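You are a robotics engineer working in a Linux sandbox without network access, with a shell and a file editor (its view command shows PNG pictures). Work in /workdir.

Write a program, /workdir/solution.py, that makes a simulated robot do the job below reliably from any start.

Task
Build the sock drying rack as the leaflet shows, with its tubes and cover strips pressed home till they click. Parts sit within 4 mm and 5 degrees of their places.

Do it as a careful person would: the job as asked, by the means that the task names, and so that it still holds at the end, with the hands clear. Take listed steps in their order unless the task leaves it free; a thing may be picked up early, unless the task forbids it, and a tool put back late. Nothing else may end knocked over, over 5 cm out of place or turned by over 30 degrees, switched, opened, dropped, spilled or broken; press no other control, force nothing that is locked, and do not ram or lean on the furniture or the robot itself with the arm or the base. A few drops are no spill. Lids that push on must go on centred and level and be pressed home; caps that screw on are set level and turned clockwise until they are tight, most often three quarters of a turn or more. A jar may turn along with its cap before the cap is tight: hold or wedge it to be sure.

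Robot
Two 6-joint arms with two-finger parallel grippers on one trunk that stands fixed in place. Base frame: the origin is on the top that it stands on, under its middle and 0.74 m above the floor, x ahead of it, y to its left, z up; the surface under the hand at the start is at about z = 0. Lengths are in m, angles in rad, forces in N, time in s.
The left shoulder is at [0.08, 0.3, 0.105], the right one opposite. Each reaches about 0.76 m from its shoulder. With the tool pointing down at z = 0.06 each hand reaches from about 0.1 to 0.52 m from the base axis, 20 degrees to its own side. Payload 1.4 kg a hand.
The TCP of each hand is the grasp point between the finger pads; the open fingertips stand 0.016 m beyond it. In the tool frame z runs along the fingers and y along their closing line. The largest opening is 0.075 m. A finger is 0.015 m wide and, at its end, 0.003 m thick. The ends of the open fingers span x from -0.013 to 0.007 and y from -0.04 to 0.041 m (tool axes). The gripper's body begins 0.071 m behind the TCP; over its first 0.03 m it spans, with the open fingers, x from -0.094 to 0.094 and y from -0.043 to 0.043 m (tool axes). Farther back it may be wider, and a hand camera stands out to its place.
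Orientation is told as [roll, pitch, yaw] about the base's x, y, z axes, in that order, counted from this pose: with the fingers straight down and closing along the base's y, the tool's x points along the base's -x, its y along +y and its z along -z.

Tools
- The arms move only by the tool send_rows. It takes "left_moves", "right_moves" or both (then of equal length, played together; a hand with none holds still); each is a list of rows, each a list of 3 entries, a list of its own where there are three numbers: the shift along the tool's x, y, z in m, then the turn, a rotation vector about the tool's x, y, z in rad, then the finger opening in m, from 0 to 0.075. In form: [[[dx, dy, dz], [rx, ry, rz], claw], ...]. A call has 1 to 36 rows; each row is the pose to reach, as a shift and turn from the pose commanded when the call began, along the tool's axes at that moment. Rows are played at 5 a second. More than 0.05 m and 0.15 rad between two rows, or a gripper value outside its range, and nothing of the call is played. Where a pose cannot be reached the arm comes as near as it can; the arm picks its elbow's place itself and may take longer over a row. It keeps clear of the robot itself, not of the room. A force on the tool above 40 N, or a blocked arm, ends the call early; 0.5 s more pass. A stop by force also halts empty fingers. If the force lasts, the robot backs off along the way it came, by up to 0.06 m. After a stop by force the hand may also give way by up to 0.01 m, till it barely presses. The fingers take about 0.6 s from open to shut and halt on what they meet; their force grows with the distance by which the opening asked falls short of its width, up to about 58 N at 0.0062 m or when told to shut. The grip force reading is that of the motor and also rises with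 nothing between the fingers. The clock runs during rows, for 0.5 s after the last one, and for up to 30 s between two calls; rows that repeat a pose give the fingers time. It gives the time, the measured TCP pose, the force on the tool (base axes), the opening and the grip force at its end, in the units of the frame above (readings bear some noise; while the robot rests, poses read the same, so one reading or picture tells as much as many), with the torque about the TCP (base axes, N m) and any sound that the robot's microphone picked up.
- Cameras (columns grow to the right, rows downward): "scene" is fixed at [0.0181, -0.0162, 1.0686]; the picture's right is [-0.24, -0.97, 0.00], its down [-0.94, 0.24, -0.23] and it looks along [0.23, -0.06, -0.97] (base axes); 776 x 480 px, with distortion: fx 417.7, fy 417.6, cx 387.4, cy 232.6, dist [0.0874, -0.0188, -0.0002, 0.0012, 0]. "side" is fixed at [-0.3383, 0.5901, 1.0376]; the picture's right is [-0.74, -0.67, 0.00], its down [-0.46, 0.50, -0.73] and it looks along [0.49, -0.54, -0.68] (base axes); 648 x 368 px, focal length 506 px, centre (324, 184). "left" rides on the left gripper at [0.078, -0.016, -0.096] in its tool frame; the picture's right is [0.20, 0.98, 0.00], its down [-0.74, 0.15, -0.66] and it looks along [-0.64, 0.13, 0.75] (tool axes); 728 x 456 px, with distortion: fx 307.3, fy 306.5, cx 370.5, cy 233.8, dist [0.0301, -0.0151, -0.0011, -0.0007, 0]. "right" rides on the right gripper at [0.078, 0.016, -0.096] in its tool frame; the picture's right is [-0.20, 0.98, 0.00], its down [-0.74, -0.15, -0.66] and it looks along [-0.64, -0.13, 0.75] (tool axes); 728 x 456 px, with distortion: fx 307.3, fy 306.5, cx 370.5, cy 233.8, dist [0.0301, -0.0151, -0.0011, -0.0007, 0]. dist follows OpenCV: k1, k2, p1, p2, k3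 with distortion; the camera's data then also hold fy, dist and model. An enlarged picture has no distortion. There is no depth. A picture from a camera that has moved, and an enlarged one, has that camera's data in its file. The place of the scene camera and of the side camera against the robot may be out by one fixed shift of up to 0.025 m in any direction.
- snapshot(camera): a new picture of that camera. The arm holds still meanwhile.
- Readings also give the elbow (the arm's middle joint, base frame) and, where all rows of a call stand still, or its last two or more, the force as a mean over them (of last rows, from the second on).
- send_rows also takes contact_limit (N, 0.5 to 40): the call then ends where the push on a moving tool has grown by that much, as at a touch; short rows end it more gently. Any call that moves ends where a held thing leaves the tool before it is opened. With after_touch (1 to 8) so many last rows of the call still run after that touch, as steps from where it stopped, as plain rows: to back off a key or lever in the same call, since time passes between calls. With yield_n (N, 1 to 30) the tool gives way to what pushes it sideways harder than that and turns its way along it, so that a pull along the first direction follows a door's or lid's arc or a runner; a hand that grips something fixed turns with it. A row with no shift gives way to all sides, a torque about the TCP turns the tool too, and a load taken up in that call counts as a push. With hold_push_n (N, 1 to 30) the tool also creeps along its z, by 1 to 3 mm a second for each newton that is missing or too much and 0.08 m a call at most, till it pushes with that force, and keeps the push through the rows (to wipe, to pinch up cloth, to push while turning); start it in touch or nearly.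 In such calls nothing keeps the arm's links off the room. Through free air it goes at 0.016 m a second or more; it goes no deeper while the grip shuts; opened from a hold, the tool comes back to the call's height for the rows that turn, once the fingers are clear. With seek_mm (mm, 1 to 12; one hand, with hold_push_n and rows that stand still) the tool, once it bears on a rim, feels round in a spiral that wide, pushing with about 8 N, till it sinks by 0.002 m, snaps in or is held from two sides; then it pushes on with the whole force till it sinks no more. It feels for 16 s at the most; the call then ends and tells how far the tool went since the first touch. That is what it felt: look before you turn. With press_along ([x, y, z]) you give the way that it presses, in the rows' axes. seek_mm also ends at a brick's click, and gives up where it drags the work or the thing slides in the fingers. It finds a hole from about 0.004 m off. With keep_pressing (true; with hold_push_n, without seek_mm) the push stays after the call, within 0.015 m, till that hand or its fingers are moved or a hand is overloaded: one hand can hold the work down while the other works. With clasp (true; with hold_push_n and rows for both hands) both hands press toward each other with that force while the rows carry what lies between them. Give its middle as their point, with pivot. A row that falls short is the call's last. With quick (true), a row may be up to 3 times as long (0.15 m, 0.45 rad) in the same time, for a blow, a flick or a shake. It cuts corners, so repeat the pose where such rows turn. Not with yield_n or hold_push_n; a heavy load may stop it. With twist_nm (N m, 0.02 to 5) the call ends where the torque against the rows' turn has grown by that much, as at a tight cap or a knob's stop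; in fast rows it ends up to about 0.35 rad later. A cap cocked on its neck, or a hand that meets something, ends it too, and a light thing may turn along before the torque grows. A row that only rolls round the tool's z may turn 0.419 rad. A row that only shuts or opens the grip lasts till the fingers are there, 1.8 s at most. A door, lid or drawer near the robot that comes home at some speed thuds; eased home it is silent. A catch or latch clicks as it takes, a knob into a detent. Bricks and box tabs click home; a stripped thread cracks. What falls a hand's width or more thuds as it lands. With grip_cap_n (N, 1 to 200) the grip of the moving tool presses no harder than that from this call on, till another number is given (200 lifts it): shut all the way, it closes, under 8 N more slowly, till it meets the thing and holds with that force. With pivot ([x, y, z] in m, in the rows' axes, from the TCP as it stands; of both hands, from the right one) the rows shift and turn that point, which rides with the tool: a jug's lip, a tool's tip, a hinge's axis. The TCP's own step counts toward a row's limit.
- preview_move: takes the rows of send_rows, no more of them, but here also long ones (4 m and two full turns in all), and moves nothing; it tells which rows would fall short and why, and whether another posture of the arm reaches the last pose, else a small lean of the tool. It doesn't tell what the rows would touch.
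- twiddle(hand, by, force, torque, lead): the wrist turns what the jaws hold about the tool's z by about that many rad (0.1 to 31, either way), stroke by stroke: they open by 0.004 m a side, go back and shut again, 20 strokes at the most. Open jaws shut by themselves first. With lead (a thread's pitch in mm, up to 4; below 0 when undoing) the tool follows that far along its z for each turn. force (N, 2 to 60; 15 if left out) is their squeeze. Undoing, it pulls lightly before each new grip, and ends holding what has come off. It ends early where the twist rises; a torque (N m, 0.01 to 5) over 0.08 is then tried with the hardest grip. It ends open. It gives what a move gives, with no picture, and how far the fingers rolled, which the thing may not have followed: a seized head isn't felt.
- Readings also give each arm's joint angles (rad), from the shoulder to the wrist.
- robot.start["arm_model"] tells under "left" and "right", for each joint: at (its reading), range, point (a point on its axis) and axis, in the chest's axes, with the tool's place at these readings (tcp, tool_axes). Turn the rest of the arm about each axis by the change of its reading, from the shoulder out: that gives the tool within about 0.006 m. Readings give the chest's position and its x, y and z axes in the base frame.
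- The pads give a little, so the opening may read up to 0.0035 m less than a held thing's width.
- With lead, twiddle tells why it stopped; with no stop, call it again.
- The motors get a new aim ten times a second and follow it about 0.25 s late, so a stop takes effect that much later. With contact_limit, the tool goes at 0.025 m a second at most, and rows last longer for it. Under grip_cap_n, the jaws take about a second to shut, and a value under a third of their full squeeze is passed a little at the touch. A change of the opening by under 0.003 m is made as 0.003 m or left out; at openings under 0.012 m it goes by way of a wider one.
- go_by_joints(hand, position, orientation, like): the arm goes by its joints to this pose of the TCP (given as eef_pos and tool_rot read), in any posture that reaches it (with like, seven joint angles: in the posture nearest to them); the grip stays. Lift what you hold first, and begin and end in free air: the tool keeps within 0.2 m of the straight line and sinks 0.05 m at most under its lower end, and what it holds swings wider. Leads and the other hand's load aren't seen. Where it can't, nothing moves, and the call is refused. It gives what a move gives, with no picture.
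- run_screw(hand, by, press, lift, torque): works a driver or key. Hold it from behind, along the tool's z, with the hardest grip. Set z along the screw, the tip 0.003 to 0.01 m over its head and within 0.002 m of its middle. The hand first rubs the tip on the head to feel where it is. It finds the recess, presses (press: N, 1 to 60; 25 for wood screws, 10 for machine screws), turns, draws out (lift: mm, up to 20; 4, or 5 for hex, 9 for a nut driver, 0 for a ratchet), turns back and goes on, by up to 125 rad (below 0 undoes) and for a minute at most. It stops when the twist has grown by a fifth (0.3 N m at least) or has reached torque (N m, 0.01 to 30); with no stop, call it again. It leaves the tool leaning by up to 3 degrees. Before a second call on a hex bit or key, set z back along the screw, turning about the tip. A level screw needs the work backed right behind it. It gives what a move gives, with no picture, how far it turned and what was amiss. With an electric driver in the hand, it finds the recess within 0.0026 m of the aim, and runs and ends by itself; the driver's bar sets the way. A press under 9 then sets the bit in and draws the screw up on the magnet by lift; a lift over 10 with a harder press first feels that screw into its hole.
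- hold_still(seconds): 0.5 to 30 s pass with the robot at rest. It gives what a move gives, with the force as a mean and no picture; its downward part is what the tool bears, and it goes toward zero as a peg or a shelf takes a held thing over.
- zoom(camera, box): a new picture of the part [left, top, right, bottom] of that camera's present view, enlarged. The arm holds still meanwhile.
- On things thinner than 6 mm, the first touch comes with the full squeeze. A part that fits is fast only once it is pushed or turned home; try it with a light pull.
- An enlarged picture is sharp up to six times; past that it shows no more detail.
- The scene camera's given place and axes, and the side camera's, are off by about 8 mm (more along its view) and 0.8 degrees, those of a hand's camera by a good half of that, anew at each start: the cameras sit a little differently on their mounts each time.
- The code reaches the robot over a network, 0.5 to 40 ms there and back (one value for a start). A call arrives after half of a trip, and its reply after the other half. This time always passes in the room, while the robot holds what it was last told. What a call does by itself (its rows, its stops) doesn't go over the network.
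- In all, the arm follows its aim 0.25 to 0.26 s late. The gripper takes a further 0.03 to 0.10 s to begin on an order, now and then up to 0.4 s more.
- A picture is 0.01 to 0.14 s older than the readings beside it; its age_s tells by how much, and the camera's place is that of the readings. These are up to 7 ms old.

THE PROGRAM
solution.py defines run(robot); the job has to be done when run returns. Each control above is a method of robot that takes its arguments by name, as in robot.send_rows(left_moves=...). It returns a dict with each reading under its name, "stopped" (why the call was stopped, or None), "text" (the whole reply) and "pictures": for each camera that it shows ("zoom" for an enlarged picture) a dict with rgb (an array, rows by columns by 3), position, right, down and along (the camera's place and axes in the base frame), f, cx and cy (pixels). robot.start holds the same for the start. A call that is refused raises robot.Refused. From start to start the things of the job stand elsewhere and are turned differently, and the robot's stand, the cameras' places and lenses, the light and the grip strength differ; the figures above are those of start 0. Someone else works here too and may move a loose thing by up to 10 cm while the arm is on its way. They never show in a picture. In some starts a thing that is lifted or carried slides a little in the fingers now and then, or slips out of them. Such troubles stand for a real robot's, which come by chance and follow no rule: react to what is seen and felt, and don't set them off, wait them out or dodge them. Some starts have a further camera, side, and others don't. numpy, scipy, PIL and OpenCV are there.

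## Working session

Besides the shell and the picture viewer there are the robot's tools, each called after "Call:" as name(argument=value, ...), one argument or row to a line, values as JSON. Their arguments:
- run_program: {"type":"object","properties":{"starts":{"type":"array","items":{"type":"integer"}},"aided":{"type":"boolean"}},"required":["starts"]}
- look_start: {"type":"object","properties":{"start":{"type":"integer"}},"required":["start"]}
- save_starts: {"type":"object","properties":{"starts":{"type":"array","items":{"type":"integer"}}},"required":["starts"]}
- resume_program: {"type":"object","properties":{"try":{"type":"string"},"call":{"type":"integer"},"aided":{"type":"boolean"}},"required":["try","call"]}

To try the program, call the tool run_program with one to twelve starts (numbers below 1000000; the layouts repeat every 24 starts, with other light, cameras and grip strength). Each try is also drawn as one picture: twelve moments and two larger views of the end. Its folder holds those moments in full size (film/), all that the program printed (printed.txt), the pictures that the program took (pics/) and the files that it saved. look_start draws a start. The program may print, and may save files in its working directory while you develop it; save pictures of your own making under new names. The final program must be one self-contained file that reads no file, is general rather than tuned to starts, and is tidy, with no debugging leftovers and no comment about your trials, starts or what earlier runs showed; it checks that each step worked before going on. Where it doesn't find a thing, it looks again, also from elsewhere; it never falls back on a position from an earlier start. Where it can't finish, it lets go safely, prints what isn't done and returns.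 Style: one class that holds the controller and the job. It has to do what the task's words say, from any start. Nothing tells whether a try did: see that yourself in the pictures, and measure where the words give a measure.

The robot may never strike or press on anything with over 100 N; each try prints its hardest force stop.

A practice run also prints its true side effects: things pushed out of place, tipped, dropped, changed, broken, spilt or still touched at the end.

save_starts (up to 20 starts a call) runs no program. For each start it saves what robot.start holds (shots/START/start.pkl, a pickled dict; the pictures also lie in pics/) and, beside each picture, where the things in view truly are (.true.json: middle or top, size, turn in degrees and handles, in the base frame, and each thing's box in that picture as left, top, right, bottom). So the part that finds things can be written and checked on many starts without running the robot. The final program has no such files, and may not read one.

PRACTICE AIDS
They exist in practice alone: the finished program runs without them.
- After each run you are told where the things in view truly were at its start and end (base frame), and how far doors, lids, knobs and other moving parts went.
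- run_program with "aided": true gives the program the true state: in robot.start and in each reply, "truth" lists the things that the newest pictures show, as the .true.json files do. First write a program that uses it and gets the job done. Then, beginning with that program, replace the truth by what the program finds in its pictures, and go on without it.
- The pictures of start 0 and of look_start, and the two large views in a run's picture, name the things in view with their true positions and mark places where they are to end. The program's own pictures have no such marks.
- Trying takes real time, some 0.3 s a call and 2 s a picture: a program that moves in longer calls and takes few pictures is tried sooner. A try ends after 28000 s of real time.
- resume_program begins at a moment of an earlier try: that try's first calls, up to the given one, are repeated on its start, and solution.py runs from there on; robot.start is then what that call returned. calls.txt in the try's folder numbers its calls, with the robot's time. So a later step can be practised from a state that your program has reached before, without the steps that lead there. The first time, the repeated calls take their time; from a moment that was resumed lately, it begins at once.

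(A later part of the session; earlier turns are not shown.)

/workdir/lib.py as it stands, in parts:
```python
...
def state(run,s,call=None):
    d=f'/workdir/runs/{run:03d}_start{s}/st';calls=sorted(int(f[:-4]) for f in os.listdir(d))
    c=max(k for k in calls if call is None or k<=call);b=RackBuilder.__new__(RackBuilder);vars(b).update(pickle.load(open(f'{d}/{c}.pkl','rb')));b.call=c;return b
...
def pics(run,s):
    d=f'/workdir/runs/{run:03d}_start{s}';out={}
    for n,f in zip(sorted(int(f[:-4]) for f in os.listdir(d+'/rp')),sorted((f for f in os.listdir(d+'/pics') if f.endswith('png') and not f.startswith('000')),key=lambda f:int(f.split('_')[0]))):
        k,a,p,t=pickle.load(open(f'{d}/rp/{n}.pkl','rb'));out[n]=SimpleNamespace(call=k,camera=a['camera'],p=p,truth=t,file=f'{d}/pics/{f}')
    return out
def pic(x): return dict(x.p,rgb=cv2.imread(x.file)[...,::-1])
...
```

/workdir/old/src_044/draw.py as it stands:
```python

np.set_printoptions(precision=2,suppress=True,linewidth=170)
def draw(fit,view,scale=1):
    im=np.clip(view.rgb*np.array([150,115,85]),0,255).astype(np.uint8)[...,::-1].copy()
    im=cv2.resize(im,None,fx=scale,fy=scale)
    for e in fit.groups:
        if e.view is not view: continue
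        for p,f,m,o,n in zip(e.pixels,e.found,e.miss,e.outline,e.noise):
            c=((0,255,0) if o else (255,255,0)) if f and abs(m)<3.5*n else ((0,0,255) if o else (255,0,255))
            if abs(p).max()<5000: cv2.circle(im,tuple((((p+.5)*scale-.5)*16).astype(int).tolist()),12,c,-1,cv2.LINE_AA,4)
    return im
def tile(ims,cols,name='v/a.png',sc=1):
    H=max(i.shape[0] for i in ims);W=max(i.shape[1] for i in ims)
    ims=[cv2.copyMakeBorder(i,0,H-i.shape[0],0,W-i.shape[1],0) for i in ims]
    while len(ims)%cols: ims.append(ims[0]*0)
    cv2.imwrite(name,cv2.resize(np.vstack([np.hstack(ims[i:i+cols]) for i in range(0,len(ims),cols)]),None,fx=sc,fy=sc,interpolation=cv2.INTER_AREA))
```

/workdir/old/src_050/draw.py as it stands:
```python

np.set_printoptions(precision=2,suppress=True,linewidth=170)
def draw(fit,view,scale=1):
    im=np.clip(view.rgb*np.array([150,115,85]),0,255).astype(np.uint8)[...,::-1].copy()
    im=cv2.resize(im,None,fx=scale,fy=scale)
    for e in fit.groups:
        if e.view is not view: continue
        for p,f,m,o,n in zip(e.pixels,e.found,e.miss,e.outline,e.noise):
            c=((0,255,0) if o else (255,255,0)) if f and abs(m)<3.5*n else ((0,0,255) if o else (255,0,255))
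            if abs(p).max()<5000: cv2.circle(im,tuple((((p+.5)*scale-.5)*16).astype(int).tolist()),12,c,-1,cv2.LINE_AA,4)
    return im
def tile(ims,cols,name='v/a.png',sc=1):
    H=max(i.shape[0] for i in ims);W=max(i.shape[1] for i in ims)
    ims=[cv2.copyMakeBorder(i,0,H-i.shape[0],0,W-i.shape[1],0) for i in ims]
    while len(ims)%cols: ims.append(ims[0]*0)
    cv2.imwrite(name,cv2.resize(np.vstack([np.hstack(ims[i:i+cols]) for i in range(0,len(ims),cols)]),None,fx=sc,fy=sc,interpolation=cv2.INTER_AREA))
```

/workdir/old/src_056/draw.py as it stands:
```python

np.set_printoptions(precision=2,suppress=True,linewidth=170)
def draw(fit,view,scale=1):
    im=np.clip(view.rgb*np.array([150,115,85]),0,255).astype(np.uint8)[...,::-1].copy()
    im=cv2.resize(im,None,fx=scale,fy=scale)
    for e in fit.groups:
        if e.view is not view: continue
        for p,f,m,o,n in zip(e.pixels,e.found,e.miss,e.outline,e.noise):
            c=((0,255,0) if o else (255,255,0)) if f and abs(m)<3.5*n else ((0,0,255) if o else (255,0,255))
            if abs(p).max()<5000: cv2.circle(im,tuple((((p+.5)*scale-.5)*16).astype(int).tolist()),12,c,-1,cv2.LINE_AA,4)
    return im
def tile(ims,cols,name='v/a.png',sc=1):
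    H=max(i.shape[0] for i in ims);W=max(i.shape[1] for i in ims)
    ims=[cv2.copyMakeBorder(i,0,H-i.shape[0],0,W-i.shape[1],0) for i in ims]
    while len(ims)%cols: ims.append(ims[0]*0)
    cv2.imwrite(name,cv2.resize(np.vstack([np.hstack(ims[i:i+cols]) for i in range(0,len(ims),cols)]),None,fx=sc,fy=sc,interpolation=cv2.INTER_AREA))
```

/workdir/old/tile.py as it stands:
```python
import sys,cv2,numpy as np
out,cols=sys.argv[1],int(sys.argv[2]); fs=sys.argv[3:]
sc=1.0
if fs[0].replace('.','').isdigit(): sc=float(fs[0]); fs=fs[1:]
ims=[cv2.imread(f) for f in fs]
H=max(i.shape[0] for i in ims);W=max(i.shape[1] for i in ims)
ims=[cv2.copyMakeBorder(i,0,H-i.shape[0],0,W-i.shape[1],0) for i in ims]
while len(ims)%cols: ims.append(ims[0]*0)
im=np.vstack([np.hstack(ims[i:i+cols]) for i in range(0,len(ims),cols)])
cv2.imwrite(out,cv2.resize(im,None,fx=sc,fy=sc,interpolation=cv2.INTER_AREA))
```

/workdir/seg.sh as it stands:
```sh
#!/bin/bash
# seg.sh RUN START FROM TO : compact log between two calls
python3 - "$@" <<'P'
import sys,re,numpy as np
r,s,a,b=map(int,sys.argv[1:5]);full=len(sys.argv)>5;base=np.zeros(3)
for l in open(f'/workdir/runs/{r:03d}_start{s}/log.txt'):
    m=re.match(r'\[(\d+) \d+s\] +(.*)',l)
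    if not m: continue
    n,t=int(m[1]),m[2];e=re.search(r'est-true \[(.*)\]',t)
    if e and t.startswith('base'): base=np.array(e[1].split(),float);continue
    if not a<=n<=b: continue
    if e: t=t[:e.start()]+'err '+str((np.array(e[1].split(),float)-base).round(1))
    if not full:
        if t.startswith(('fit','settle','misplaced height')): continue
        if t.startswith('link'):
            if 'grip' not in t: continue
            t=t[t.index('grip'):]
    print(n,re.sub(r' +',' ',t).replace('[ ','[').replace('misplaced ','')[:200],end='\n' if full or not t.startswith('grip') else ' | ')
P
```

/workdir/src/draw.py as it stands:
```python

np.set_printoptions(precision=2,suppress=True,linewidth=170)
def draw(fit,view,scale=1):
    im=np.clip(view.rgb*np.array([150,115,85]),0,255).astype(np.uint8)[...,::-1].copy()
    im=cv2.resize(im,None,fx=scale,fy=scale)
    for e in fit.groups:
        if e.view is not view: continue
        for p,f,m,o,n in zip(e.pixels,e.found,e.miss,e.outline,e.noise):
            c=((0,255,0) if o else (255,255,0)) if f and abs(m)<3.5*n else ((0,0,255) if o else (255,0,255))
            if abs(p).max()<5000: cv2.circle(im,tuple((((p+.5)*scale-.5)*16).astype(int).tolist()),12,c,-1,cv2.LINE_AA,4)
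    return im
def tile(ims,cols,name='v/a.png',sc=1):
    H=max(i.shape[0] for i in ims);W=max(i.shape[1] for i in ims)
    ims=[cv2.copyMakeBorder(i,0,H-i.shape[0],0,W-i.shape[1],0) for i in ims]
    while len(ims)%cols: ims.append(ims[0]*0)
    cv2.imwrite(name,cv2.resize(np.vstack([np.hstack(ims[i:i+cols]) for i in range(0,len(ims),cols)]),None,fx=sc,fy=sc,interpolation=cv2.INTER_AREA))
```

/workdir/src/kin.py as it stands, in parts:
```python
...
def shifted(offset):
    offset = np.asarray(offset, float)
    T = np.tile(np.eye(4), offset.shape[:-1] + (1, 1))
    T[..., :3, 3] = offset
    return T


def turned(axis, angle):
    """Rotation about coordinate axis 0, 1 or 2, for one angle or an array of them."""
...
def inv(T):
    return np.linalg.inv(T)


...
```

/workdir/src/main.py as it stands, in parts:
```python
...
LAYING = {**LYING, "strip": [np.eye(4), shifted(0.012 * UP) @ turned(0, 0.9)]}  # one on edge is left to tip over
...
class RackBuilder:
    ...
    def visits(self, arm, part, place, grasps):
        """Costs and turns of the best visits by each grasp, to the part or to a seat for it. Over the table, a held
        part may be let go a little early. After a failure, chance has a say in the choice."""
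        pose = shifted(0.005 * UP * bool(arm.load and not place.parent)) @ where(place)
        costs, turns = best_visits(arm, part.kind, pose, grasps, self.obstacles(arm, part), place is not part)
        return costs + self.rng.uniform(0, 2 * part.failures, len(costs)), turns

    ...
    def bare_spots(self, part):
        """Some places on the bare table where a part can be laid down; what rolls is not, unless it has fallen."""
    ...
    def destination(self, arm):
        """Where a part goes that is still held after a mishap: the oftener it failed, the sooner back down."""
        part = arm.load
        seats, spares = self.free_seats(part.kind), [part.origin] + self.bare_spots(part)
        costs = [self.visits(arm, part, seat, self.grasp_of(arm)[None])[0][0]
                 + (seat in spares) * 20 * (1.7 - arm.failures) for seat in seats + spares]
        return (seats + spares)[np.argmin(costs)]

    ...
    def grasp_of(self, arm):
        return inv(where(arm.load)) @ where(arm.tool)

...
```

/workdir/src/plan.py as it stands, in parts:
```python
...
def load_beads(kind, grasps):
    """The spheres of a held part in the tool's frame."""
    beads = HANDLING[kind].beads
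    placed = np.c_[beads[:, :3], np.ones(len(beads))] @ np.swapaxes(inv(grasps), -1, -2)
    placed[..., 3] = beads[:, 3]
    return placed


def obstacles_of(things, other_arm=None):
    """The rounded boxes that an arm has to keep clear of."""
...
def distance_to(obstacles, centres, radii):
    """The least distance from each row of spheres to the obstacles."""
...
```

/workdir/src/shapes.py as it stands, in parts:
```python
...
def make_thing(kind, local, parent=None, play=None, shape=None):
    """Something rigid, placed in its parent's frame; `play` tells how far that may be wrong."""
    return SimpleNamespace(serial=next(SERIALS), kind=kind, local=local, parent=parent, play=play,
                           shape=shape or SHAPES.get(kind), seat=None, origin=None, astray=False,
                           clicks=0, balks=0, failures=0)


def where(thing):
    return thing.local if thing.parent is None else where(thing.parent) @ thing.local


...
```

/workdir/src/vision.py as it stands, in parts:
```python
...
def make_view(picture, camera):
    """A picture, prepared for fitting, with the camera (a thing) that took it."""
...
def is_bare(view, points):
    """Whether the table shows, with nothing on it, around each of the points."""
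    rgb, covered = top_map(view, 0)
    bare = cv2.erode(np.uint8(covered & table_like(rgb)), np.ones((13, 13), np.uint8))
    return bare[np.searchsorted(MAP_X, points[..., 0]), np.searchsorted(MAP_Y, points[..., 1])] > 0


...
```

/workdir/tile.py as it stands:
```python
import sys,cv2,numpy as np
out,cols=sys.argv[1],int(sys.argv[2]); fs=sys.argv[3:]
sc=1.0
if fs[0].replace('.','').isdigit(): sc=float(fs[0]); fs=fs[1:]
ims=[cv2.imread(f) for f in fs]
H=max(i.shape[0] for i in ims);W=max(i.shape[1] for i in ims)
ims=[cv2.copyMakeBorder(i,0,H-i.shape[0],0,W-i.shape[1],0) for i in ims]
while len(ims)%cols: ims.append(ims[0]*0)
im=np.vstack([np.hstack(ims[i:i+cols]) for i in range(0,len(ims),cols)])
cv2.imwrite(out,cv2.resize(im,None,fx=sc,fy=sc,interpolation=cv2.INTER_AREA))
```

View /workdir/runs/056_start1/film.png

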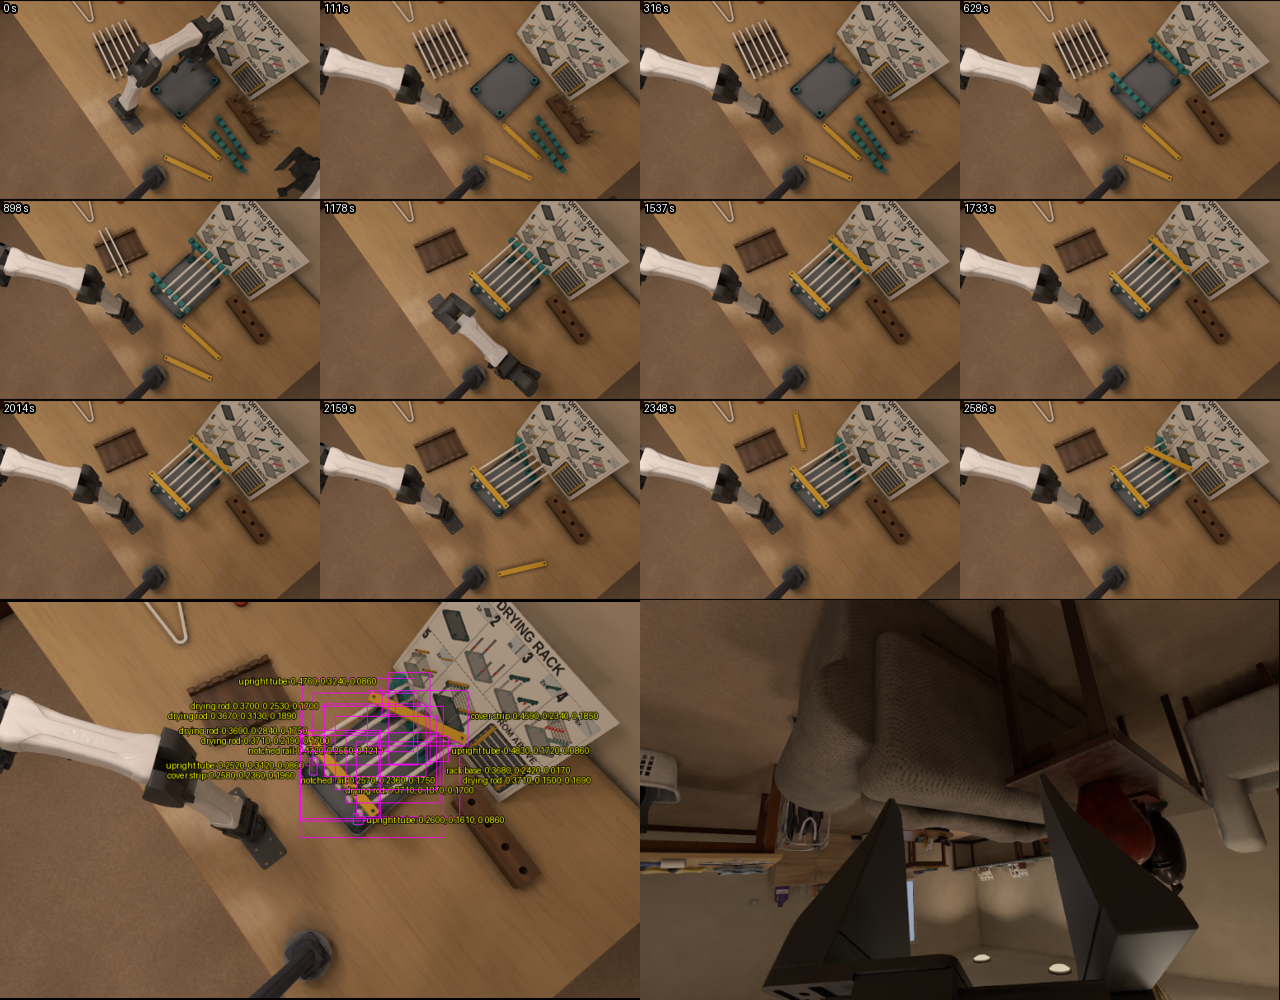

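```bash
cd /workdir && ./seg.sh 56 2 785 840 2>/dev/null | grep -v -E "^[0-9]+ (base|strip) \[|ALIGN|hits|try " | cut -c1-200 | head -60; cat ends.py; cat lib.py; cat t56.py
```

```text
789 inspect rod [1.9 -1.4 0.3 1.9 -0.7 1. ]
789 inspect rod [1.6 -1.2 0. 1.6 -0.7 1. ]
789 inspect rod [1.7 -0.6 0. 1.7 -0.6 0.8]
789 inspect rod [1.7 -1.2 0.3 1.7 -0.8 1.1]
789 inspect rod [1.6 0.3 0.1 1.6 0.2 0.7]
789 ==== PICK left strip [378.8 69.2 194.1] grasp [40. 0. 17.5] 38.0
789 turn [0. 0. 180.] q [-59. 34. 113. 122. 57. 89.] guard [194.6]
794 strip true [378. 61. 194.] tilt 180 err [1.1 1. 0.4]
794 pick strip [0.1 -0.4 0.1 -0.1 -0.4 0.6]
798 glide [-0.7 -0.1 1.5 -1.6 -6.6 1.4] F [5.3, -1.4, 3.3] gap 0.0424 trail [2. -0.4 1.2] [1.4 -0.3 2.3] [1.2 -0.2 2.1] [-1. -0.7 -1.1]
800 glide [-0.1 0.8 1.7 -2.7 -1.8 -0.7] F [-5.0, 2.3, -5.5] gap 0.0187
803 inspect rod [1.9 -1.4 0.3 1.9 -0.7 1. ]
803 inspect rod [1.7 -0.5 0. 1.7 -1. 1. ]
803 inspect rod [1.5 -0.5 -0. 1.5 -0.7 0.8]
803 inspect rod [1.6 -1.1 0.2 1.7 -0.8 1.1]
803 inspect rod [1.5 0.2 0. 1.5 0. 0.7]
803 !! TURN left
806 grip [-0.1 0.6 0.3 -15.4 -0.2 -0.8] | 806 strip true [271. 43. 430.] tilt 98 err [2. -0.1 1.7]
813 strip true [271. 43. 430.] tilt 98 err [2.5 1. -0.8]
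817 glide [0.7 0.7 5.3 10.8 -9. -3.2] F [0.5, -0.6, -1.4] gap 0.055 trail [2.9 6.2 1.4] [2.1 2.5 1.6] [0.5 -5.1 1.6] [0.3 -5.2 1.5]
820 glide [-1.9 -1.2 0.9 1.9 0.5 -3. ] F [0.2, 2.5, 2.4] gap 0.0191
822 !! TURNED to right gap 0.019 grasp [40. -0. 16.]
822 ==== PLACE strip [-0. 0. 39.] [153.5 75.5 189. ]
822 !! TROUBLE RuntimeError: the place is out of reach IN ['assemble', 'advance', 'place', 'best_turn']
825 inspect rod [2. -1.3 0.3 2. -0.7 1.1]
825 inspect rod [1.8 -0.4 -0. 1.8 -0.9 1. ]
825 inspect rod [1.7 -0.5 -0. 1.7 -0.7 0.9]
825 inspect rod [1.7 -1. 0.2 1.7 -0.8 1.1]
825 inspect rod [1.7 0.3 0. 1.7 -0. 0.7]
825 ==== PLACE strip [-0. 0. 39.] [153.5 75.5 189. ]
825 !! TROUBLE RuntimeError: the place is out of reach IN ['assemble', 'advance', 'place', 'best_turn']
828 inspect rod [1.9 -1.3 0.3 2. -0.7 1.1]
828 inspect rod [1.8 -0.3 -0. 1.7 -0.9 1. ]
828 inspect rod [1.6 -0.4 -0. 1.6 -0.8 0.9]
828 inspect rod [1.7 -1. 0.2 1.7 -0.8 1.1]
828 inspect rod [1.7 0.3 0. 1.6 -0. 0.8]
828 ==== PLACE strip [-0. 0. 39.] [153.5 75.5 189. ]
828 !! TROUBLE RuntimeError: the place is out of reach IN ['assemble', 'advance', 'place', 'best_turn']
831 inspect rod [1.9 -1.3 0.3 2. -0.8 1.1]
831 inspect rod [1.8 -0.4 -0. 1.8 -0.9 1.1]
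831 inspect rod [1.7 -0.5 -0. 1.6 -0.8 1. ]
831 inspect rod [1.7 -1. 0.2 1.7 -0.8 1.1]
831 inspect rod [1.7 0.3 0. 1.7 -0. 0.8]
831 ==== PLACE strip [-0. 0. 39.] [153.5 75.5 189. ]
831 !! TROUBLE RuntimeError: the place is out of reach IN ['assemble', 'advance', 'place', 'best_turn']
832 !! PUTBACK
834 inspect rod [1.9 -1.2 0.3 1.9 -0.8 1.1]
834 inspect rod [1.8 -0.3 -0. 1.8 -0.9 1.1]
834 inspect rod [1.6 -0.5 -0. 1.6 -0.8 1. ]
834 inspect rod [1.7 -1. 0.2 1.7 -0.9 1.1]
834 inspect rod [1.7 0.4 0. 1.7 -0. 0.8]
834 ==== PLACE strip [-0. 0. 39.] [153.5 75.5 189. ]
834 !! TROUBLE RuntimeError: the place is out of reach IN ['assemble', 'advance', 'place', 'best_turn']
835 !! PUTBACK
835 !! PUTBACK
# ends.py FILE : lines "start base(x y) 2 rails 6 rods 4 tubes 2 strips" in mm -> worst offset of each kind from its place
import sys,numpy as np
N=(np.arange(6)-2.5)*34
for l in open(sys.argv[1]):
    v=list(map(float,l.split()));s=int(v[0]);yaw=v[1];p=np.reshape(v[2:],(-1,2));b,ra,ro,tu,st=p[0],p[1:3],p[3:9],p[9:13],p[13:]
    def err(P,G,a):
        R=np.array([[np.cos(a),np.sin(a)],[-np.sin(a),np.cos(a)]]);d=np.linalg.norm(((P-b)@R.T)[:,None]-np.array(G),axis=2)
        assert len(set(d.argmin(1)))==len(G);return d.min(1)
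    S=[(x,y) for x in(-112,112) for y in(-76,76)];A=np.radians(yaw+np.linspace(-.6,.6,61));a=A[np.argmin([(err(tu,S,x)**2).sum() for x in A])]
    print(s,'tube %.1f rail %.1f rod %.1f strip %.1f'%(err(tu,S,a).max(),err(ra,[(-112,0),(112,0)],a).max(),err(ro,[(0,y) for y in N],a).max(),err(st,[(-112,0),(112,0)],a).max()))
import os;os.environ['OPENBLAS_NUM_THREADS']='1'
import pickle,sys,time,json,os
PARTS=[f for f in ('kin','shapes','vision','plan','main') if os.path.exists(f'/workdir/src/{f}.py')]
for _f in PARTS: exec(compile(open(f'/workdir/src/{_f}.py').read(),f'/workdir/src/{_f}.py','exec'))
exec(open('/workdir/src/draw.py').read())
def load(s): return pickle.load(open(f'/workdir/shots/{s}/start.pkl','rb'))
def state(run,s,call=None):
    d=f'/workdir/runs/{run:03d}_start{s}/st';calls=sorted(int(f[:-4]) for f in os.listdir(d))
    c=max(k for k in calls if call is None or k<=call);b=RackBuilder.__new__(RackBuilder);vars(b).update(pickle.load(open(f'{d}/{c}.pkl','rb')));b.call=c;return b
SERIALS=itertools.count(5000)
def lk(run,s,call):
    d=f'/workdir/runs/{run:03d}_start{s}';b=RackBuilder.__new__(RackBuilder);vars(b).update(pickle.load(open(f'{d}/lk/{call}.pkl','rb')))
    pic=dict(zip(sorted(int(f[:-4]) for f in os.listdir(d+'/rp')),sorted((f for f in os.listdir(d+'/pics') if f.endswith('png') and not f.startswith('000')),key=lambda f:int(f.split('_')[0]))))
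    class R:
        n=call;Refused=KeyError;truth=[]
        def shot(r,name):
            r.n+=1;_,k,p,t=pickle.load(open(f'{d}/rp/{r.n}.pkl','rb'));r.truth=r.truth+(t or [])
            return dict(text='',pictures={name:dict(p,rgb=cv2.imread(f'{d}/pics/{pic[r.n]}')[...,::-1])})
        def snapshot(r,camera): return r.shot(camera)
        def zoom(r,camera,box): return r.shot('zoom')
    for t in b.kit: t.shape=SHAPES[t.kind]
    b.robot=R();return b
def looks(run,s): return sorted(int(f[:-4]) for f in os.listdir(f'/workdir/runs/{run:03d}_start{s}/lk'))
def pics(run,s):
    d=f'/workdir/runs/{run:03d}_start{s}';out={}
    for n,f in zip(sorted(int(f[:-4]) for f in os.listdir(d+'/rp')),sorted((f for f in os.listdir(d+'/pics') if f.endswith('png') and not f.startswith('000')),key=lambda f:int(f.split('_')[0]))):
        k,a,p,t=pickle.load(open(f'{d}/rp/{n}.pkl','rb'));out[n]=SimpleNamespace(call=k,camera=a['camera'],p=p,truth=t,file=f'{d}/pics/{f}')
    return out
def pic(x): return dict(x.p,rgb=cv2.imread(x.file)[...,::-1])
def around(run,s,call):
    P=pics(run,s);S=[n for n,x in P.items() if x.call=='snapshot' and x.camera=='scene'];return P[max(n for n in S if n<call)],P[min(n for n in S if n>call)]
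# reach of the hand-over on saved end states
from lib import *
import glob
from multiprocessing import Pool
def one(a):
    run,s=a;out=[]
    for k in range(2):
        b=state(run,s);b.rng=np.random.default_rng(s+k)
        for t in b.kit: t.balks=0
        b.in_vain=[]
        strips=[t for t in b.of_kind('strip') if t.seat]
        if len(strips)<2: return f'{s} unfinished'
        part=strips[k];part.seat=None;part.clicks=0;part.failures=2;part.astray=True
        take=b.efforts(part,part)+HANDLING['strip'].awkward
        side,g=np.unravel_index(take.argmin(),take.shape);giver=b.arms[side];taker=b.other(giver)
        def pose(a,q):
            a.q=q;a.bias=np.eye(4);F=true_frames(a.hand,a.errors,q)
            for i,l in a.links.items(): l.local=F[i]
        b.take_hold(giver,part,HANDLING['strip'].grasps[g]);giver.gap=.02;t0=time.time()
        grasps,awkward=FLAT_GRASPS;behind=FACE_DOWN[:,None]@grasps
        turns,choices=np.nonzero(np.abs(behind[...,0,3]-b.grasp_of(giver)[0,3])>.075)
        q=b.offering(giver,behind[turns,choices]);pose(giver,q)
        taker.opening,T=.055,where(part)@behind[turns,choices]
        ready,there=posture(taker,T@shifted(-.05*UP)),posture(taker,T)
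        room,space=np.minimum(headroom(ready),headroom(there)),b.space_for(taker)
        able=np.flatnonzero(room>.1);n=len(able)
        a0=able;able=able[(space(ready[able])>.02)&(space(there[able])>-.015)]
        if not len(able): out.append(f'{s} {giver.hand} take {take.min():.1f} NONE of {n} x{b.grasp_of(giver)[0,3]:.2f} z{b.grasp_of(giver)[:3,2].round(2)} ready {space(ready[a0]).max():.3f} there {space(there[a0]).max():.3f}');continue
        best=able[np.argmin((awkward[choices]+5*ramp(room,.35,.1))[able])]
        route=find_route(taker.q,ready[best],space,b.rng)
        out.append(f'{s} {giver.hand[0]} take {take.min():.1f} x{b.grasp_of(giver)[0,3]:.2f} able {len(able)}/{n} x{behind[turns,choices][best,0,3]:.2f} at {where(part)[:3,3].round(2)} nz {where(part)[2,2]:.2f} qg {q.round(1)} qt {there[best].round(1)} route {route and len(route)} {time.time()-t0:.1f}s')
    return '\n'.join(out)
if __name__=='__main__':
    with Pool(4) as p: print('\n'.join(p.map(one,[(29,s) for s in range(420,432)]+[(30,s) for s in(600,601,602,603,604,606,608,609,610)])))
```

```bash
cd /workdir && cat src/shapes.py | sed -n 1,288p
```

```text
# ---------------------------------------------------------------- shapes of the parts

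SOCKET_X, SOCKET_Y, SOCKET_TOP, TRAY_FLOOR = 0.112, 0.076, 0.0333, 0.006
TUBE_R, TUBE_LENGTH = 0.008, 0.16
HALF_BAR, HALF_WIDTH, PEG_X, STRIP_TOP = 0.1075, 0.010, 0.0991, 0.0098
RAIL_UNDER, RAIL_NOTCH, RAIL_TOP, PEG_TOP = 0.0168, 0.0278, 0.039, 0.046
ROD_R, HALF_ROD = 0.005, 0.1312
RAIL_LEVEL = TRAY_FLOOR + TUBE_LENGTH - 0.016
NOTCHES = (np.arange(6) - 2.5) * 0.034
HOLDER_SLOTS = (np.arange(4) - 1.5) * 0.06
POLE_HEIGHT = 0.8
SOCKETS = list(itertools.product((-SOCKET_X, SOCKET_X), (-SOCKET_Y, SOCKET_Y)))
TEAL, YELLOW, WHITE, WOOD, DARK, GREY, STEEL, UNSEEN, PALE = range(9)


def ring(centre, axis, radius, count):
    """Points of a circle and its tangents there."""
    axis = unit(axis)
    u = unit(np.cross(axis, np.eye(3)[np.argmin(np.abs(axis))]))
    angle = np.arange(count)[:, None] * 2 * np.pi / count
    spokes = np.cos(angle) * u + np.sin(angle) * np.cross(axis, u)
    return np.asarray(centre) + radius * spokes, np.cross(axis, spokes)


def along(a, b, spacing):
    """Evenly spread points between two ends."""
    a, b = np.asarray(a, float), np.asarray(b, float)
    count = max(1, round(np.linalg.norm(b - a) / spacing))
    return a + (np.arange(count)[:, None] + 0.5) / count * (b - a)


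def edge(points, tangents, colour, radius=0.0):
    """Edge samples; with a radius they lie on the outline of a cylinder round these points."""
    rows = np.c_[points, np.broadcast_to(tangents, points.shape), np.tile([radius, colour], (len(points), 1))]
    return [("edges", rows)]


def line(a, b, colour, spacing=0.004, radius=0.0):
    return edge(along(a, b, spacing), unit(np.subtract(b, a)), colour, radius)


def circle(centre, axis, radius, colour, count=16):
    return edge(*ring(centre, axis, radius, count), colour)


def hull(corners, colour=UNSEEN):
    """A convex solid, which hides what is behind it."""
    corners = np.asarray(corners, float)
    centre = (corners.min(0) + corners.max(0)) / 2
    return [("solids", SimpleNamespace(planes=np.unique(ConvexHull(corners).equations.round(6), axis=0),
                                       centre=centre, radius=np.linalg.norm(corners - centre, axis=1).max(),
                                       colour=colour))]


def corners_of(low, high):
    return np.array(list(itertools.product(*zip(low, high))), float)


def box(low, high, colour, spacing):
    corners = corners_of(low, high)
    return sum((line(a, b, colour, spacing) for a, b in itertools.combinations(corners, 2)
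                if np.count_nonzero(a != b) == 1), hull(corners, colour))


def cylinder(a, b, radius, colour, spacing=0.004, rims=(0, 1), count=16):
    axis = np.subtract(b, a)
    pieces = hull(np.vstack([ring(end, axis, radius, 14)[0] for end in (a, b)]), colour)
    pieces += line(a, b, colour, spacing, radius) + line(a, b, colour, spacing, -radius)
    return sum((circle((a, b)[end], axis, radius, colour, count) for end in rims), pieces)


def bulk(low, high, radius=0.0):
    """A box, grown by a radius, that the arms keep clear of."""
    return [("bulk", np.r_[np.add(low, high) / 2, np.abs(np.subtract(high, low)) / 2, radius])]


def make_shape(pieces):
    def every(name):
        return [value for key, value in pieces if key == name]
    return SimpleNamespace(edges=np.vstack(every("edges") + [np.zeros((0, 8))]), solids=every("solids"),
                           bulk=np.reshape(every("bulk"), (-1, 7)))


def base_shape():
    pieces = hull(corners_of((-0.14, -0.105, 0), (0.14, 0.105, TRAY_FLOOR)))
    pieces += bulk((-0.14, -0.105, 0), (0.14, 0.105, TRAY_FLOOR))
    for s in (-1, 1):
        for rim in (((s * 0.136, -0.1, 0), (s * 0.14, 0.1, 0.016)),
                    ((-0.135, s * 0.101, 0), (0.135, s * 0.105, 0.016))):
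            pieces += hull(corners_of(*rim)) + bulk(*rim)
    for x, y in SOCKETS:
        pieces += cylinder((x, y, TRAY_FLOOR), (x, y, SOCKET_TOP), 0.014, TEAL, 0.003, count=32)
        pieces += bulk((x - 0.01, y - 0.01, 0), (x + 0.01, y + 0.01, SOCKET_TOP - 0.004), 0.004)
    return make_shape(pieces)


def tube_shape():
    pieces = cylinder((0, 0, 0.0012), (0, 0, TUBE_LENGTH - 0.0012), TUBE_R, STEEL, 0.003, count=32)
    return make_shape(pieces + bulk((0, 0, 0.006), (0, 0, TUBE_LENGTH - 0.006), TUBE_R))


def rail_shape():
    pieces = hull(corners_of((-HALF_BAR, -HALF_WIDTH, RAIL_UNDER), (HALF_BAR, HALF_WIDTH, RAIL_NOTCH)), TEAL)
    pieces += bulk((-HALF_BAR, -HALF_WIDTH, RAIL_UNDER), (HALF_BAR, HALF_WIDTH, RAIL_TOP))
    outline, bevel, half_notch = [], 0.0018, 0.0056
    for a, b in zip(np.r_[-HALF_BAR, NOTCHES + half_notch], np.r_[NOTCHES - half_notch, HALF_BAR]):
        tooth = [(a, RAIL_NOTCH), (a, RAIL_TOP - bevel), (a + bevel, RAIL_TOP),
                 (b - bevel, RAIL_TOP), (b, RAIL_TOP - bevel), (b, RAIL_NOTCH)]
        pieces += hull([(x, y, z) for x, z in tooth for y in (-HALF_WIDTH, HALF_WIDTH)], TEAL)
        outline += tooth
    outline[0], outline[-1] = (-HALF_BAR, RAIL_UNDER), (HALF_BAR, RAIL_UNDER)
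    for (x0, z0), (x1, z1) in zip(outline, outline[1:] + outline[:1]):
        pieces += line((x0, -HALF_WIDTH, z0), (x0, HALF_WIDTH, z0), TEAL, 0.007)
        if np.hypot(x1 - x0, z1 - z0) > 2 * bevel:
            pieces += sum((line((x0, y, z0), (x1, y, z1), TEAL) for y in (-HALF_WIDTH, HALF_WIDTH)), [])
    for s in (-1, 1):
        pieces += cylinder((s * SOCKET_Y, 0, 0), (s * SOCKET_Y, 0, RAIL_UNDER), 0.0135, TEAL, count=24)
        pieces += bulk((s * SOCKET_Y - 0.012, -0.012, 0), (s * SOCKET_Y + 0.012, 0.012, RAIL_UNDER))
        pieces += cylinder((s * PEG_X, 0, RAIL_TOP), (s * PEG_X, 0, PEG_TOP), 0.0028, TEAL, rims=(1,), count=10)
        pieces += bulk((s * PEG_X, 0, RAIL_TOP), (s * PEG_X, 0, PEG_TOP - 0.002), 0.003)
    return make_shape(pieces)


def rod_shape():
    neck = HALF_ROD - 0.0064
    pieces = cylinder((-neck, 0, 0), (neck, 0, 0), ROD_R, WHITE, 0.008, rims=())
    for s in (-1, 1):
        pieces += cylinder((s * neck, 0, 0), (s * HALF_ROD, 0, 0), 0.0072, WHITE, 0.003)
    return make_shape(pieces + bulk((-neck, 0, 0), (neck, 0, 0), ROD_R))


def strip_shape():
    ends = (-HALF_BAR, -HALF_WIDTH, 0), (HALF_BAR, HALF_WIDTH, STRIP_TOP)
    pieces = box(*ends, YELLOW, 0.003) + bulk(*ends)
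    for s in (-1, 1):
        pieces += circle((s * PEG_X, 0, STRIP_TOP), UP, 0.0035, YELLOW)
    return make_shape(pieces)


def holder_shape():
    ends = (-0.115, -0.03, 0), (0.115, 0.03, 0.032)
    return make_shape(box(*ends, WOOD, 0.006) + bulk(*ends))


def rest_shape():
    pieces = bulk((-0.08, -0.1075, 0), (0.08, 0.1075, 0.008))
    return make_shape(sum((bulk((s * 0.055, -0.1075, 0), (s * 0.075, 0.1075, 0.025)) for s in (-1, 1)), pieces))


def leaflet_shape():
    """The leaflet leans back from its lower edge, which lies along x; its back is toward +y."""
    return make_shape(sum((bulk((-0.22, 0.5 * z, 0), (0.22, 0.2, z + 0.045)) for z in np.arange(0, 0.26, 0.045)), []))


def body_shape(eye_level):
    """The arms' feet and the camera's pole. A camera that sits on the pole, instead of above it, looks past it."""
    pieces = bulk((-0.012, 0, 0), (-0.012, 0, 1.5), 0.035) + bulk((-0.012, 0, 0), (-0.012, 0, 0.02), 0.055)
    pieces += hull(corners_of((-0.03, -0.02, 0), (0.01, 0.02, POLE_HEIGHT if eye_level > POLE_HEIGHT else 0.1)))
    for x, y, z in ARM_FOOT.values():
        pieces += bulk((x, y, 0), (x + 0.005, y, z), 0.05) + bulk((x - 0.038, y - 0.1, 0), (x + 0.038, y + 0.1, 0.02))
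    return make_shape(pieces)


def guard_shape():
    """What the robot's own check keeps the hands away from."""
    pieces = bulk((-0.014, 0, 0), (-0.014, 0, 1.5), 0.006) + bulk((-0.033, 0, 0), (-0.033, 0, 0.032), 0.06)
    for _, y, _ in ARM_FOOT.values():
        pieces += bulk((0.036, y, 0.104), (0.036, y, 0.144), 0.044) + bulk((0.053, y, 0), (0.053, y, 0.075), 0.032)
        pieces += bulk((-0.006, y - 0.082, 0), (0.07, y + 0.082, 0.046), 0.015)
    return make_shape(pieces)


def room_shape():
    """The table and the wall behind it."""
    return make_shape(bulk((-2, -2, -1), (2, 2, -0.002)) + bulk((0.76, -2, 0), (1, 2, 2)))


def finger_shape(side):
    """A finger, in the tool's frame when the hand is shut."""
    outline = np.array([(-43.3, 0.9, -31.7), (-15.5, -0.9, -0.9), (-3.4, -0.9, 12.7), (6.5, -0.8, 13),
                        (7.5, 1.6, 12.9), (7.7, 6.3, -14.1), (8, 20.9, -50)])
    waist = [(8, 0.3, -14), (-27.3, -0.1, -14), (-26, 5, -14), outline[5]]
    root = [(9, 3, -60), (8, 21, -60), (-66, 2.5, -57), (-66, 20, -57), outline[0], outline[6]]
    heel = [(x, y, z) for y in (4, 22) for x, z in ((-48, -36), (-96, -52), (-96, -60), (-48, -60))]
    scale = np.array([1, side, 1]) * 1e-3
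    pieces = sum((hull(np.array(part) * scale, DARK) for part in ([*outline[1:5], *waist], waist + root, heel)), [])
    return make_shape(sum((line(a * scale, b * scale, DARK, 0.0025) for a, b in zip(outline, outline[1:])), pieces))


def link_shapes(eye):
    """What hides the view on each link of an arm, and on its tool with the camera at `eye`."""
    extents = {0: [((-0.04, -0.04, -0.105), (0.05, 0.04, 0.04))],
               1: [((-0.035, -0.04, 0), (0.035, 0.04, 0.3))],
               2: [((-0.095, -0.05, -0.04), (0.035, 0.05, 0.08)), ((-0.09, -0.036, 0.08), (-0.03, 0.036, 0.28))],
               3: [((-0.08, -0.036, -0.03), (0.035, 0.036, 0.11))],
               6: [((-0.096, -0.048, -0.088), (0.008, 0.048, -0.06)), ((-0.092, -0.032, -0.2), (-0.012, 0.032, -0.088)),
                   ((-0.02, eye[1] - 0.008, -0.125), (0.07, eye[1] + 0.008, -0.108)),
                   (eye + (-0.01, -0.016, -0.03), eye + (0.028, 0.016, 0.008))]}
    return {link: make_shape(sum((hull(corners_of(*ends)) for ends in boxes), [])) for link, boxes in extents.items()}


SHAPES = {"base": base_shape(), "tube": tube_shape(), "rail": rail_shape(), "rod": rod_shape(),
          "strip": strip_shape(), "holder": holder_shape(), "rest": rest_shape(), "leaflet": leaflet_shape(),
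          "guard": guard_shape(), "room": room_shape()}
SERIALS = itertools.count()


def make_thing(kind, local, parent=None, play=None, shape=None):
    """Something rigid, placed in its parent's frame; `play` tells how far that may be wrong."""
    return SimpleNamespace(serial=next(SERIALS), kind=kind, local=local, parent=parent, play=play,
                           shape=shape or SHAPES.get(kind), seat=None, origin=None, astray=False,
                           clicks=0, balks=0, failures=0)


def where(thing):
    return thing.local if thing.parent is None else where(thing.parent) @ thing.local


def put(thing, world_pose, parent, play):
    thing.local = world_pose.copy() if parent is None else inv(where(parent)) @ world_pose
    thing.parent, thing.play = parent, play


def lineage(thing):
    return [thing] + (lineage(thing.parent) if thing.parent else [])


def bounds(thing, margin=0.0):
    rows = thing.shape.bulk
    reach = rows[:, 3:6] + rows[:, 6:] + margin
    return (rows[:, :3] - reach).min(0), (rows[:, :3] + reach).max(0)


def extent(things, margin=0.0):
    """World points that enclose the things."""
    return np.vstack([apply(where(thing), corners_of(*bounds(thing, margin))) for thing in things])


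def covers(thing, point):
    """Whether a point lies within a thing's outline, seen along the thing's z."""
    return np.all(np.abs(apply(inv(where(thing)), point))[:2] < bounds(thing, 0.004)[1][:2])


def make_kit():
    """All the things of the job. Till they are seen, a search for them begins in front of the robot."""
    kinds = "base", "rail", "rail", "strip", "strip", "rest", "holder"
    *others, rest, holder = (make_thing(kind, shifted(0.3 * EX)) for kind in kinds)
    return ([*others, rest, holder]
            + [make_thing("rod", shifted((0, y, 0.023)), rest) for y in NOTCHES]
            + [make_thing("tube", shifted((x, 0, 0.005)), holder) for x in HOLDER_SLOTS])


def make_seats(base):
    """The places of all parts on the base, in the leaflet's order."""
    across = turned(2, np.pi / 2)
    poses = {"tube": [shifted((x, y, TRAY_FLOOR)) for x, y in SOCKETS],
             "rail": [shifted((x, 0, RAIL_LEVEL)) @ across for x in (-SOCKET_X, SOCKET_X)],
             "rod": [shifted((0, y, RAIL_LEVEL + RAIL_NOTCH + ROD_R)) for y in NOTCHES],
             "strip": [shifted((x, 0, RAIL_LEVEL + RAIL_TOP)) @ across for x in (-SOCKET_X, SOCKET_X)]}
    return {kind: [make_thing("seat", pose, base) for pose in poses[kind]] for kind in poses}


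def make_arm(hand, start):
    """What is known of an arm: its posture, its calibration and the things that ride on it."""
    eye = inv(read_pose(start, hand)) @ camera_pose(start["pictures"][hand])
    links = {i: make_thing("link", np.eye(4), shape=shape) for i, shape in link_shapes(eye[:3, 3]).items()}
    tool = links[6]
    arm = SimpleNamespace(hand=hand, links=links, tool=tool, camera=make_thing(hand, eye, tool, spread((3, 3, 6), 0.4)),
                          fingers=[make_thing("finger", np.eye(4), tool, shape=finger_shape(side)) for side in (-1, 1)],
                          grip=make_thing("grip", np.eye(4), tool, spread((2, 0.4, 2), (0.8, 2, 0.8))),
                          errors=ERROR_MEAN, bias=np.eye(4), sightings=[], load=None, held_at=None, lifted=None,
                          failures=0, opening=0.075, sag=0, in_step=True, watching=False)
    read_arm(arm, start)
    arm.command = arm.q
    return arm


def read_arm(arm, reply):
    arm.q = joint_angles(inv(shifted(ARM_FOOT[arm.hand])) @ read_pose(reply, arm.hand))
    arm.gap, arm.readings = reply[arm.hand + "_finger_gap"], list(reply[arm.hand + "_joint angles"])
    frames = true_frames(arm.hand, arm.errors, arm.q)
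    for i, link in arm.links.items():
        link.local = frames[i]
    arm.tool.local = frames[6] @ arm.bias
    for side, finger in zip((-1, 1), arm.fingers):
        finger.local = shifted(side * arm.gap / 2 * EY)
```

```bash
cd /workdir && cat > t60.py <<'E'
from lib import *
b=state(56,2,825);P=pics(56,2);n=max(k for k,x in P.items() if x.call=='snapshot' and x.camera=='scene' and k<=825)
b.scene.view=make_view(pic(P[n]),b.scene)
arm=[a for a in b.arms if a.load][0];part=arm.load;g=b.grasp_of(arm)
print(arm.hand,g.round(3),'tilt',np.degrees(np.arctan2(g[0,2],-g[2,2])),part.failures,b.table, arm.bias.round(3))
for k in range(4):
    S=b.bare_spots(part);print(len(S),[(where(s)[:2,3].round(2).tolist(),round(float(where(s)[2,2]),1),round(float(b.visits(arm,part,s,g[None])[0][0]),1)) for s in S])
cv2.imwrite('v/s2.png',pic(P[n])['rgb'][...,::-1])
E
python3 t60.py; grep -n "def is_bare" -A16 src/vision.py
```

```text
right [[-0.99 -0.    0.13  0.04]
 [ 0.    1.    0.   -0.  ]
 [-0.13  0.   -0.99  0.02]
 [ 0.    0.    0.    1.  ]] tilt 7.430664749253945 4 (array([-0.07, -0.47]), array([0.53, 0.5 ])) [[ 1.   -0.    0.01  0.  ]
 [ 0.    1.   -0.    0.  ]
 [-0.01  0.    1.   -0.  ]
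 [ 0.    0.    0.    1.  ]]
2 [([0.17, 0.39], 0.6, inf), ([0.15, 0.38], 1.0, inf)]
0 []
1 [([0.17, 0.47], 1.0, inf)]
0 []
289:def is_bare(view, points):
290-    """Whether the table shows, with nothing on it, around each of the points."""
291-    rgb, covered = top_map(view, 0)
292-    bare = cv2.erode(np.uint8(covered & table_like(rgb)), np.ones((13, 13), np.uint8))
293-    return bare[np.searchsorted(MAP_X, points[..., 0]), np.searchsorted(MAP_Y, points[..., 1])] > 0
294-
295-
296-def match_bars(view, screens, colour, height, length, width, rows=(0,)):
297-    """Yields the likeliest places (x, y, heading) for parallel bars of one colour lying level."""
298-    rgb, covered = top_map(view, height, screens)
299-    wood = np.float32(covered & table_like(rgb))
300-    light = cv2.blur(wood * rgb[..., 1] + 0.02, (71, 71)) / cv2.blur(wood + 0.02, (71, 71))
301-    like = np.float32((likeness(rgb / light[..., None], colour) - UNKNOWN) * covered)
302-    half = int(np.hypot(length / 2, width / 2 + max(rows)) / MAP_STEP) + 6
303-    dx, dy = np.mgrid[-half:half + 1, -half:half + 1] * MAP_STEP
304-    best, headings = np.full(like.shape, -1, np.float32), np.zeros(like.shape)
305-    for heading in np.radians(np.arange(0, 180, 3.0)):
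```

View /workdir/v/s2.png

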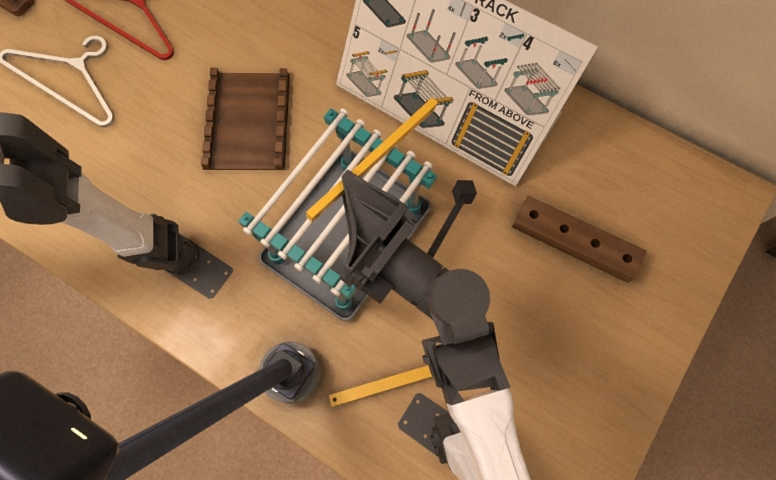

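```bash
cd /workdir && cat > t60.py <<'E'
from lib import *
b=state(56,2,825);P=pics(56,2)
arm=[a for a in b.arms if a.load][0];part=arm.load;g=b.grasp_of(arm)
def spots(self,part,view,N):
        poses = shifted(self.rng.uniform((0.12, -0.6, 0), (0.48, 0.6, 0), (N, 3)))
        lying = self.rng.choice(LAYING[part.kind][:None if part.astray else 1], len(poses))
        poses = poses @ turned(2, self.rng.uniform(0, np.pi, len(poses))) @ lying
        beads = load_beads(part.kind, inv(poses))
        obstacles = obstacles_of([self.body] + [thing for thing in self.things if thing is not part])
        free = distance_to(obstacles, beads[..., :3], beads[..., 3]) > 0.03
        on_top = np.all((beads[..., :2] > self.table[0]) & (beads[..., :2] < self.table[1]), axis=(1, 2))
        bare=is_bare(view, beads).all(1)
        print(free.sum(),on_top.sum(),bare.sum(),(free&on_top).sum(),(free&bare).sum(),(free&on_top&bare).sum())
        return [make_thing("seat", pose) for pose in poses[free & on_top & bare]]
for c in (789,803,825):
    n=max(k for k,x in P.items() if x.call=='snapshot' and x.camera=='scene' and k<=c)
    v=make_view(pic(P[n]),b.scene);t=time.time();S=spots(b,part,v,4000);print(c,round(time.time()-t,2),len(S),[(where(s)[:2,3].round(2).tolist(),round(float(where(s)[2,2]),1),round(float(b.visits(arm,part,s,g[None])[0][0]),1)) for s in S[:24]])
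    cv2.imwrite(f'v/s2_{c}.png',pic(P[n])['rgb'][...,::-1])
E
python3 t60.py
```

```text
1067 2593 253 323 164 70
789 0.14 70 [([0.33, -0.31], 1.0, 2.5), ([0.3, -0.23], 0.6, inf), ([0.3, -0.13], 0.6, inf), ([0.3, -0.19], 1.0, 1.7), ([0.25, -0.16], 1.0, 1.4), ([0.37, -0.21], 0.6, inf), ([0.28, -0.14], 0.6, inf), ([0.24, -0.11], 0.6, inf), ([0.3, -0.25], 1.0, 1.3), ([0.18, 0.36], 0.6, inf), ([0.35, -0.29], 0.6, inf), ([0.36, -0.21], 0.6, inf), ([0.24, -0.09], 1.0, 8.3), ([0.28, -0.14], 0.6, inf), ([0.37, -0.29], 1.0, 3.4), ([0.34, -0.24], 0.6, inf), ([0.34, -0.25], 0.6, inf), ([0.21, 0.49], 0.6, inf), ([0.28, -0.18], 1.0, 3.6), ([0.33, -0.34], 0.6, inf), ([0.24, -0.37], 1.0, 8.7), ([0.19, -0.27], 1.0, 2.3), ([0.31, -0.18], 1.0, 8.0), ([0.28, -0.11], 0.6, 14.3)]
1079 2581 173 325 113 59
803 0.15 59 [([0.28, -0.16], 1.0, 2.6), ([0.24, -0.08], 0.6, 12.6), ([0.3, -0.2], 1.0, 4.1), ([0.31, -0.16], 0.6, inf), ([0.28, -0.39], 0.6, 14.3), ([0.17, -0.36], 1.0, 14.3), ([0.21, -0.09], 0.6, 9.7), ([0.37, -0.34], 1.0, 8.4), ([0.39, -0.36], 1.0, 4.7), ([0.27, -0.13], 0.6, inf), ([0.18, -0.3], 1.0, 2.5), ([0.26, -0.17], 0.6, inf), ([0.38, -0.22], 0.6, inf), ([0.22, -0.19], 0.6, 12.5), ([0.32, -0.13], 0.6, inf), ([0.36, -0.18], 1.0, 3.3), ([0.39, -0.28], 1.0, 1.1), ([0.28, -0.38], 0.6, 14.3), ([0.28, -0.17], 1.0, 8.6), ([0.24, -0.4], 0.6, 13.6), ([0.34, -0.24], 0.6, inf), ([0.32, -0.26], 1.0, 7.0), ([0.37, -0.17], 0.6, inf), ([0.37, -0.22], 1.0, 3.2)]
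1135 2526 144 339 85 2
825 0.14 2 [([0.17, 0.39], 1.0, inf), ([0.15, 0.39], 0.6, inf)]
```

```bash
cd /workdir && cat >> t60.py <<'E'
print([ (k,x.call,x.camera) for k,x in P.items() if 785<k<826])
n=max(k for k,x in P.items() if x.call=='snapshot' and x.camera=='scene' and k<=803)
b.scene.view=make_view(pic(P[n]),b.scene);arm.failures=0
for k in range(8):
    S=b.bare_spots(part);print(len(S),[round(float(b.visits(arm,part,s,g[None])[0][0]),1) for s in S],where(b.destination(arm))[:3,3].round(2))
E
python3 t60.py | tail -9; python3 tile.py v/s2b.png 2 0.8 v/s2_789.png v/s2_803.png
```

```text
[(788, 'snapshot', 'scene'), (789, 'zoom', 'scene'), (793, 'snapshot', 'left'), (794, 'zoom', 'scene'), (802, 'snapshot', 'scene'), (803, 'zoom', 'scene'), (805, 'snapshot', 'left'), (806, 'zoom', 'scene'), (812, 'snapshot', 'right'), (813, 'zoom', 'scene'), (824, 'snapshot', 'scene'), (825, 'zoom', 'scene')]
10 [4.3, 4.3, inf, 8.7, inf, inf, 5.7, 8.8, 8.8, inf] [ 0.37 -0.23  0.  ]
11 [inf, inf, 2.0, inf, 4.8, 9.5, 8.7, inf, 6.1, 7.3, 4.4] [ 0.35 -0.35  0.  ]
13 [inf, 9.1, 7.2, 11.7, 1.4, inf, 18.9, inf, 12.1, 3.8, 4.4, inf, inf] [ 0.29 -0.12  0.  ]
13 [6.6, inf, inf, 12.1, 5.9, 13.7, 1.5, 12.7, inf, inf, inf, 0.8, inf] [ 0.23 -0.13  0.  ]
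19 [6.5, 3.0, inf, 7.5, 6.3, 15.5, 1.2, 5.1, 11.7, 1.5, inf, 13.1, inf, inf, 5.2, inf, 12.1, inf, inf] [ 0.31 -0.17  0.  ]
7 [inf, 2.6, 2.8, 7.3, 8.4, inf, 2.3] [ 0.21 -0.16  0.  ]
16 [3.6, inf, inf, inf, 3.4, 16.2, 15.2, 4.0, 4.3, inf, inf, inf, inf, 7.8, 6.5, 6.1] [ 0.32 -0.13  0.  ]
13 [5.2, 5.9, inf, 6.6, inf, 5.0, inf, 2.1, 4.0, 14.4, inf, 6.9, inf] [ 0.23 -0.14  0.  ]
```

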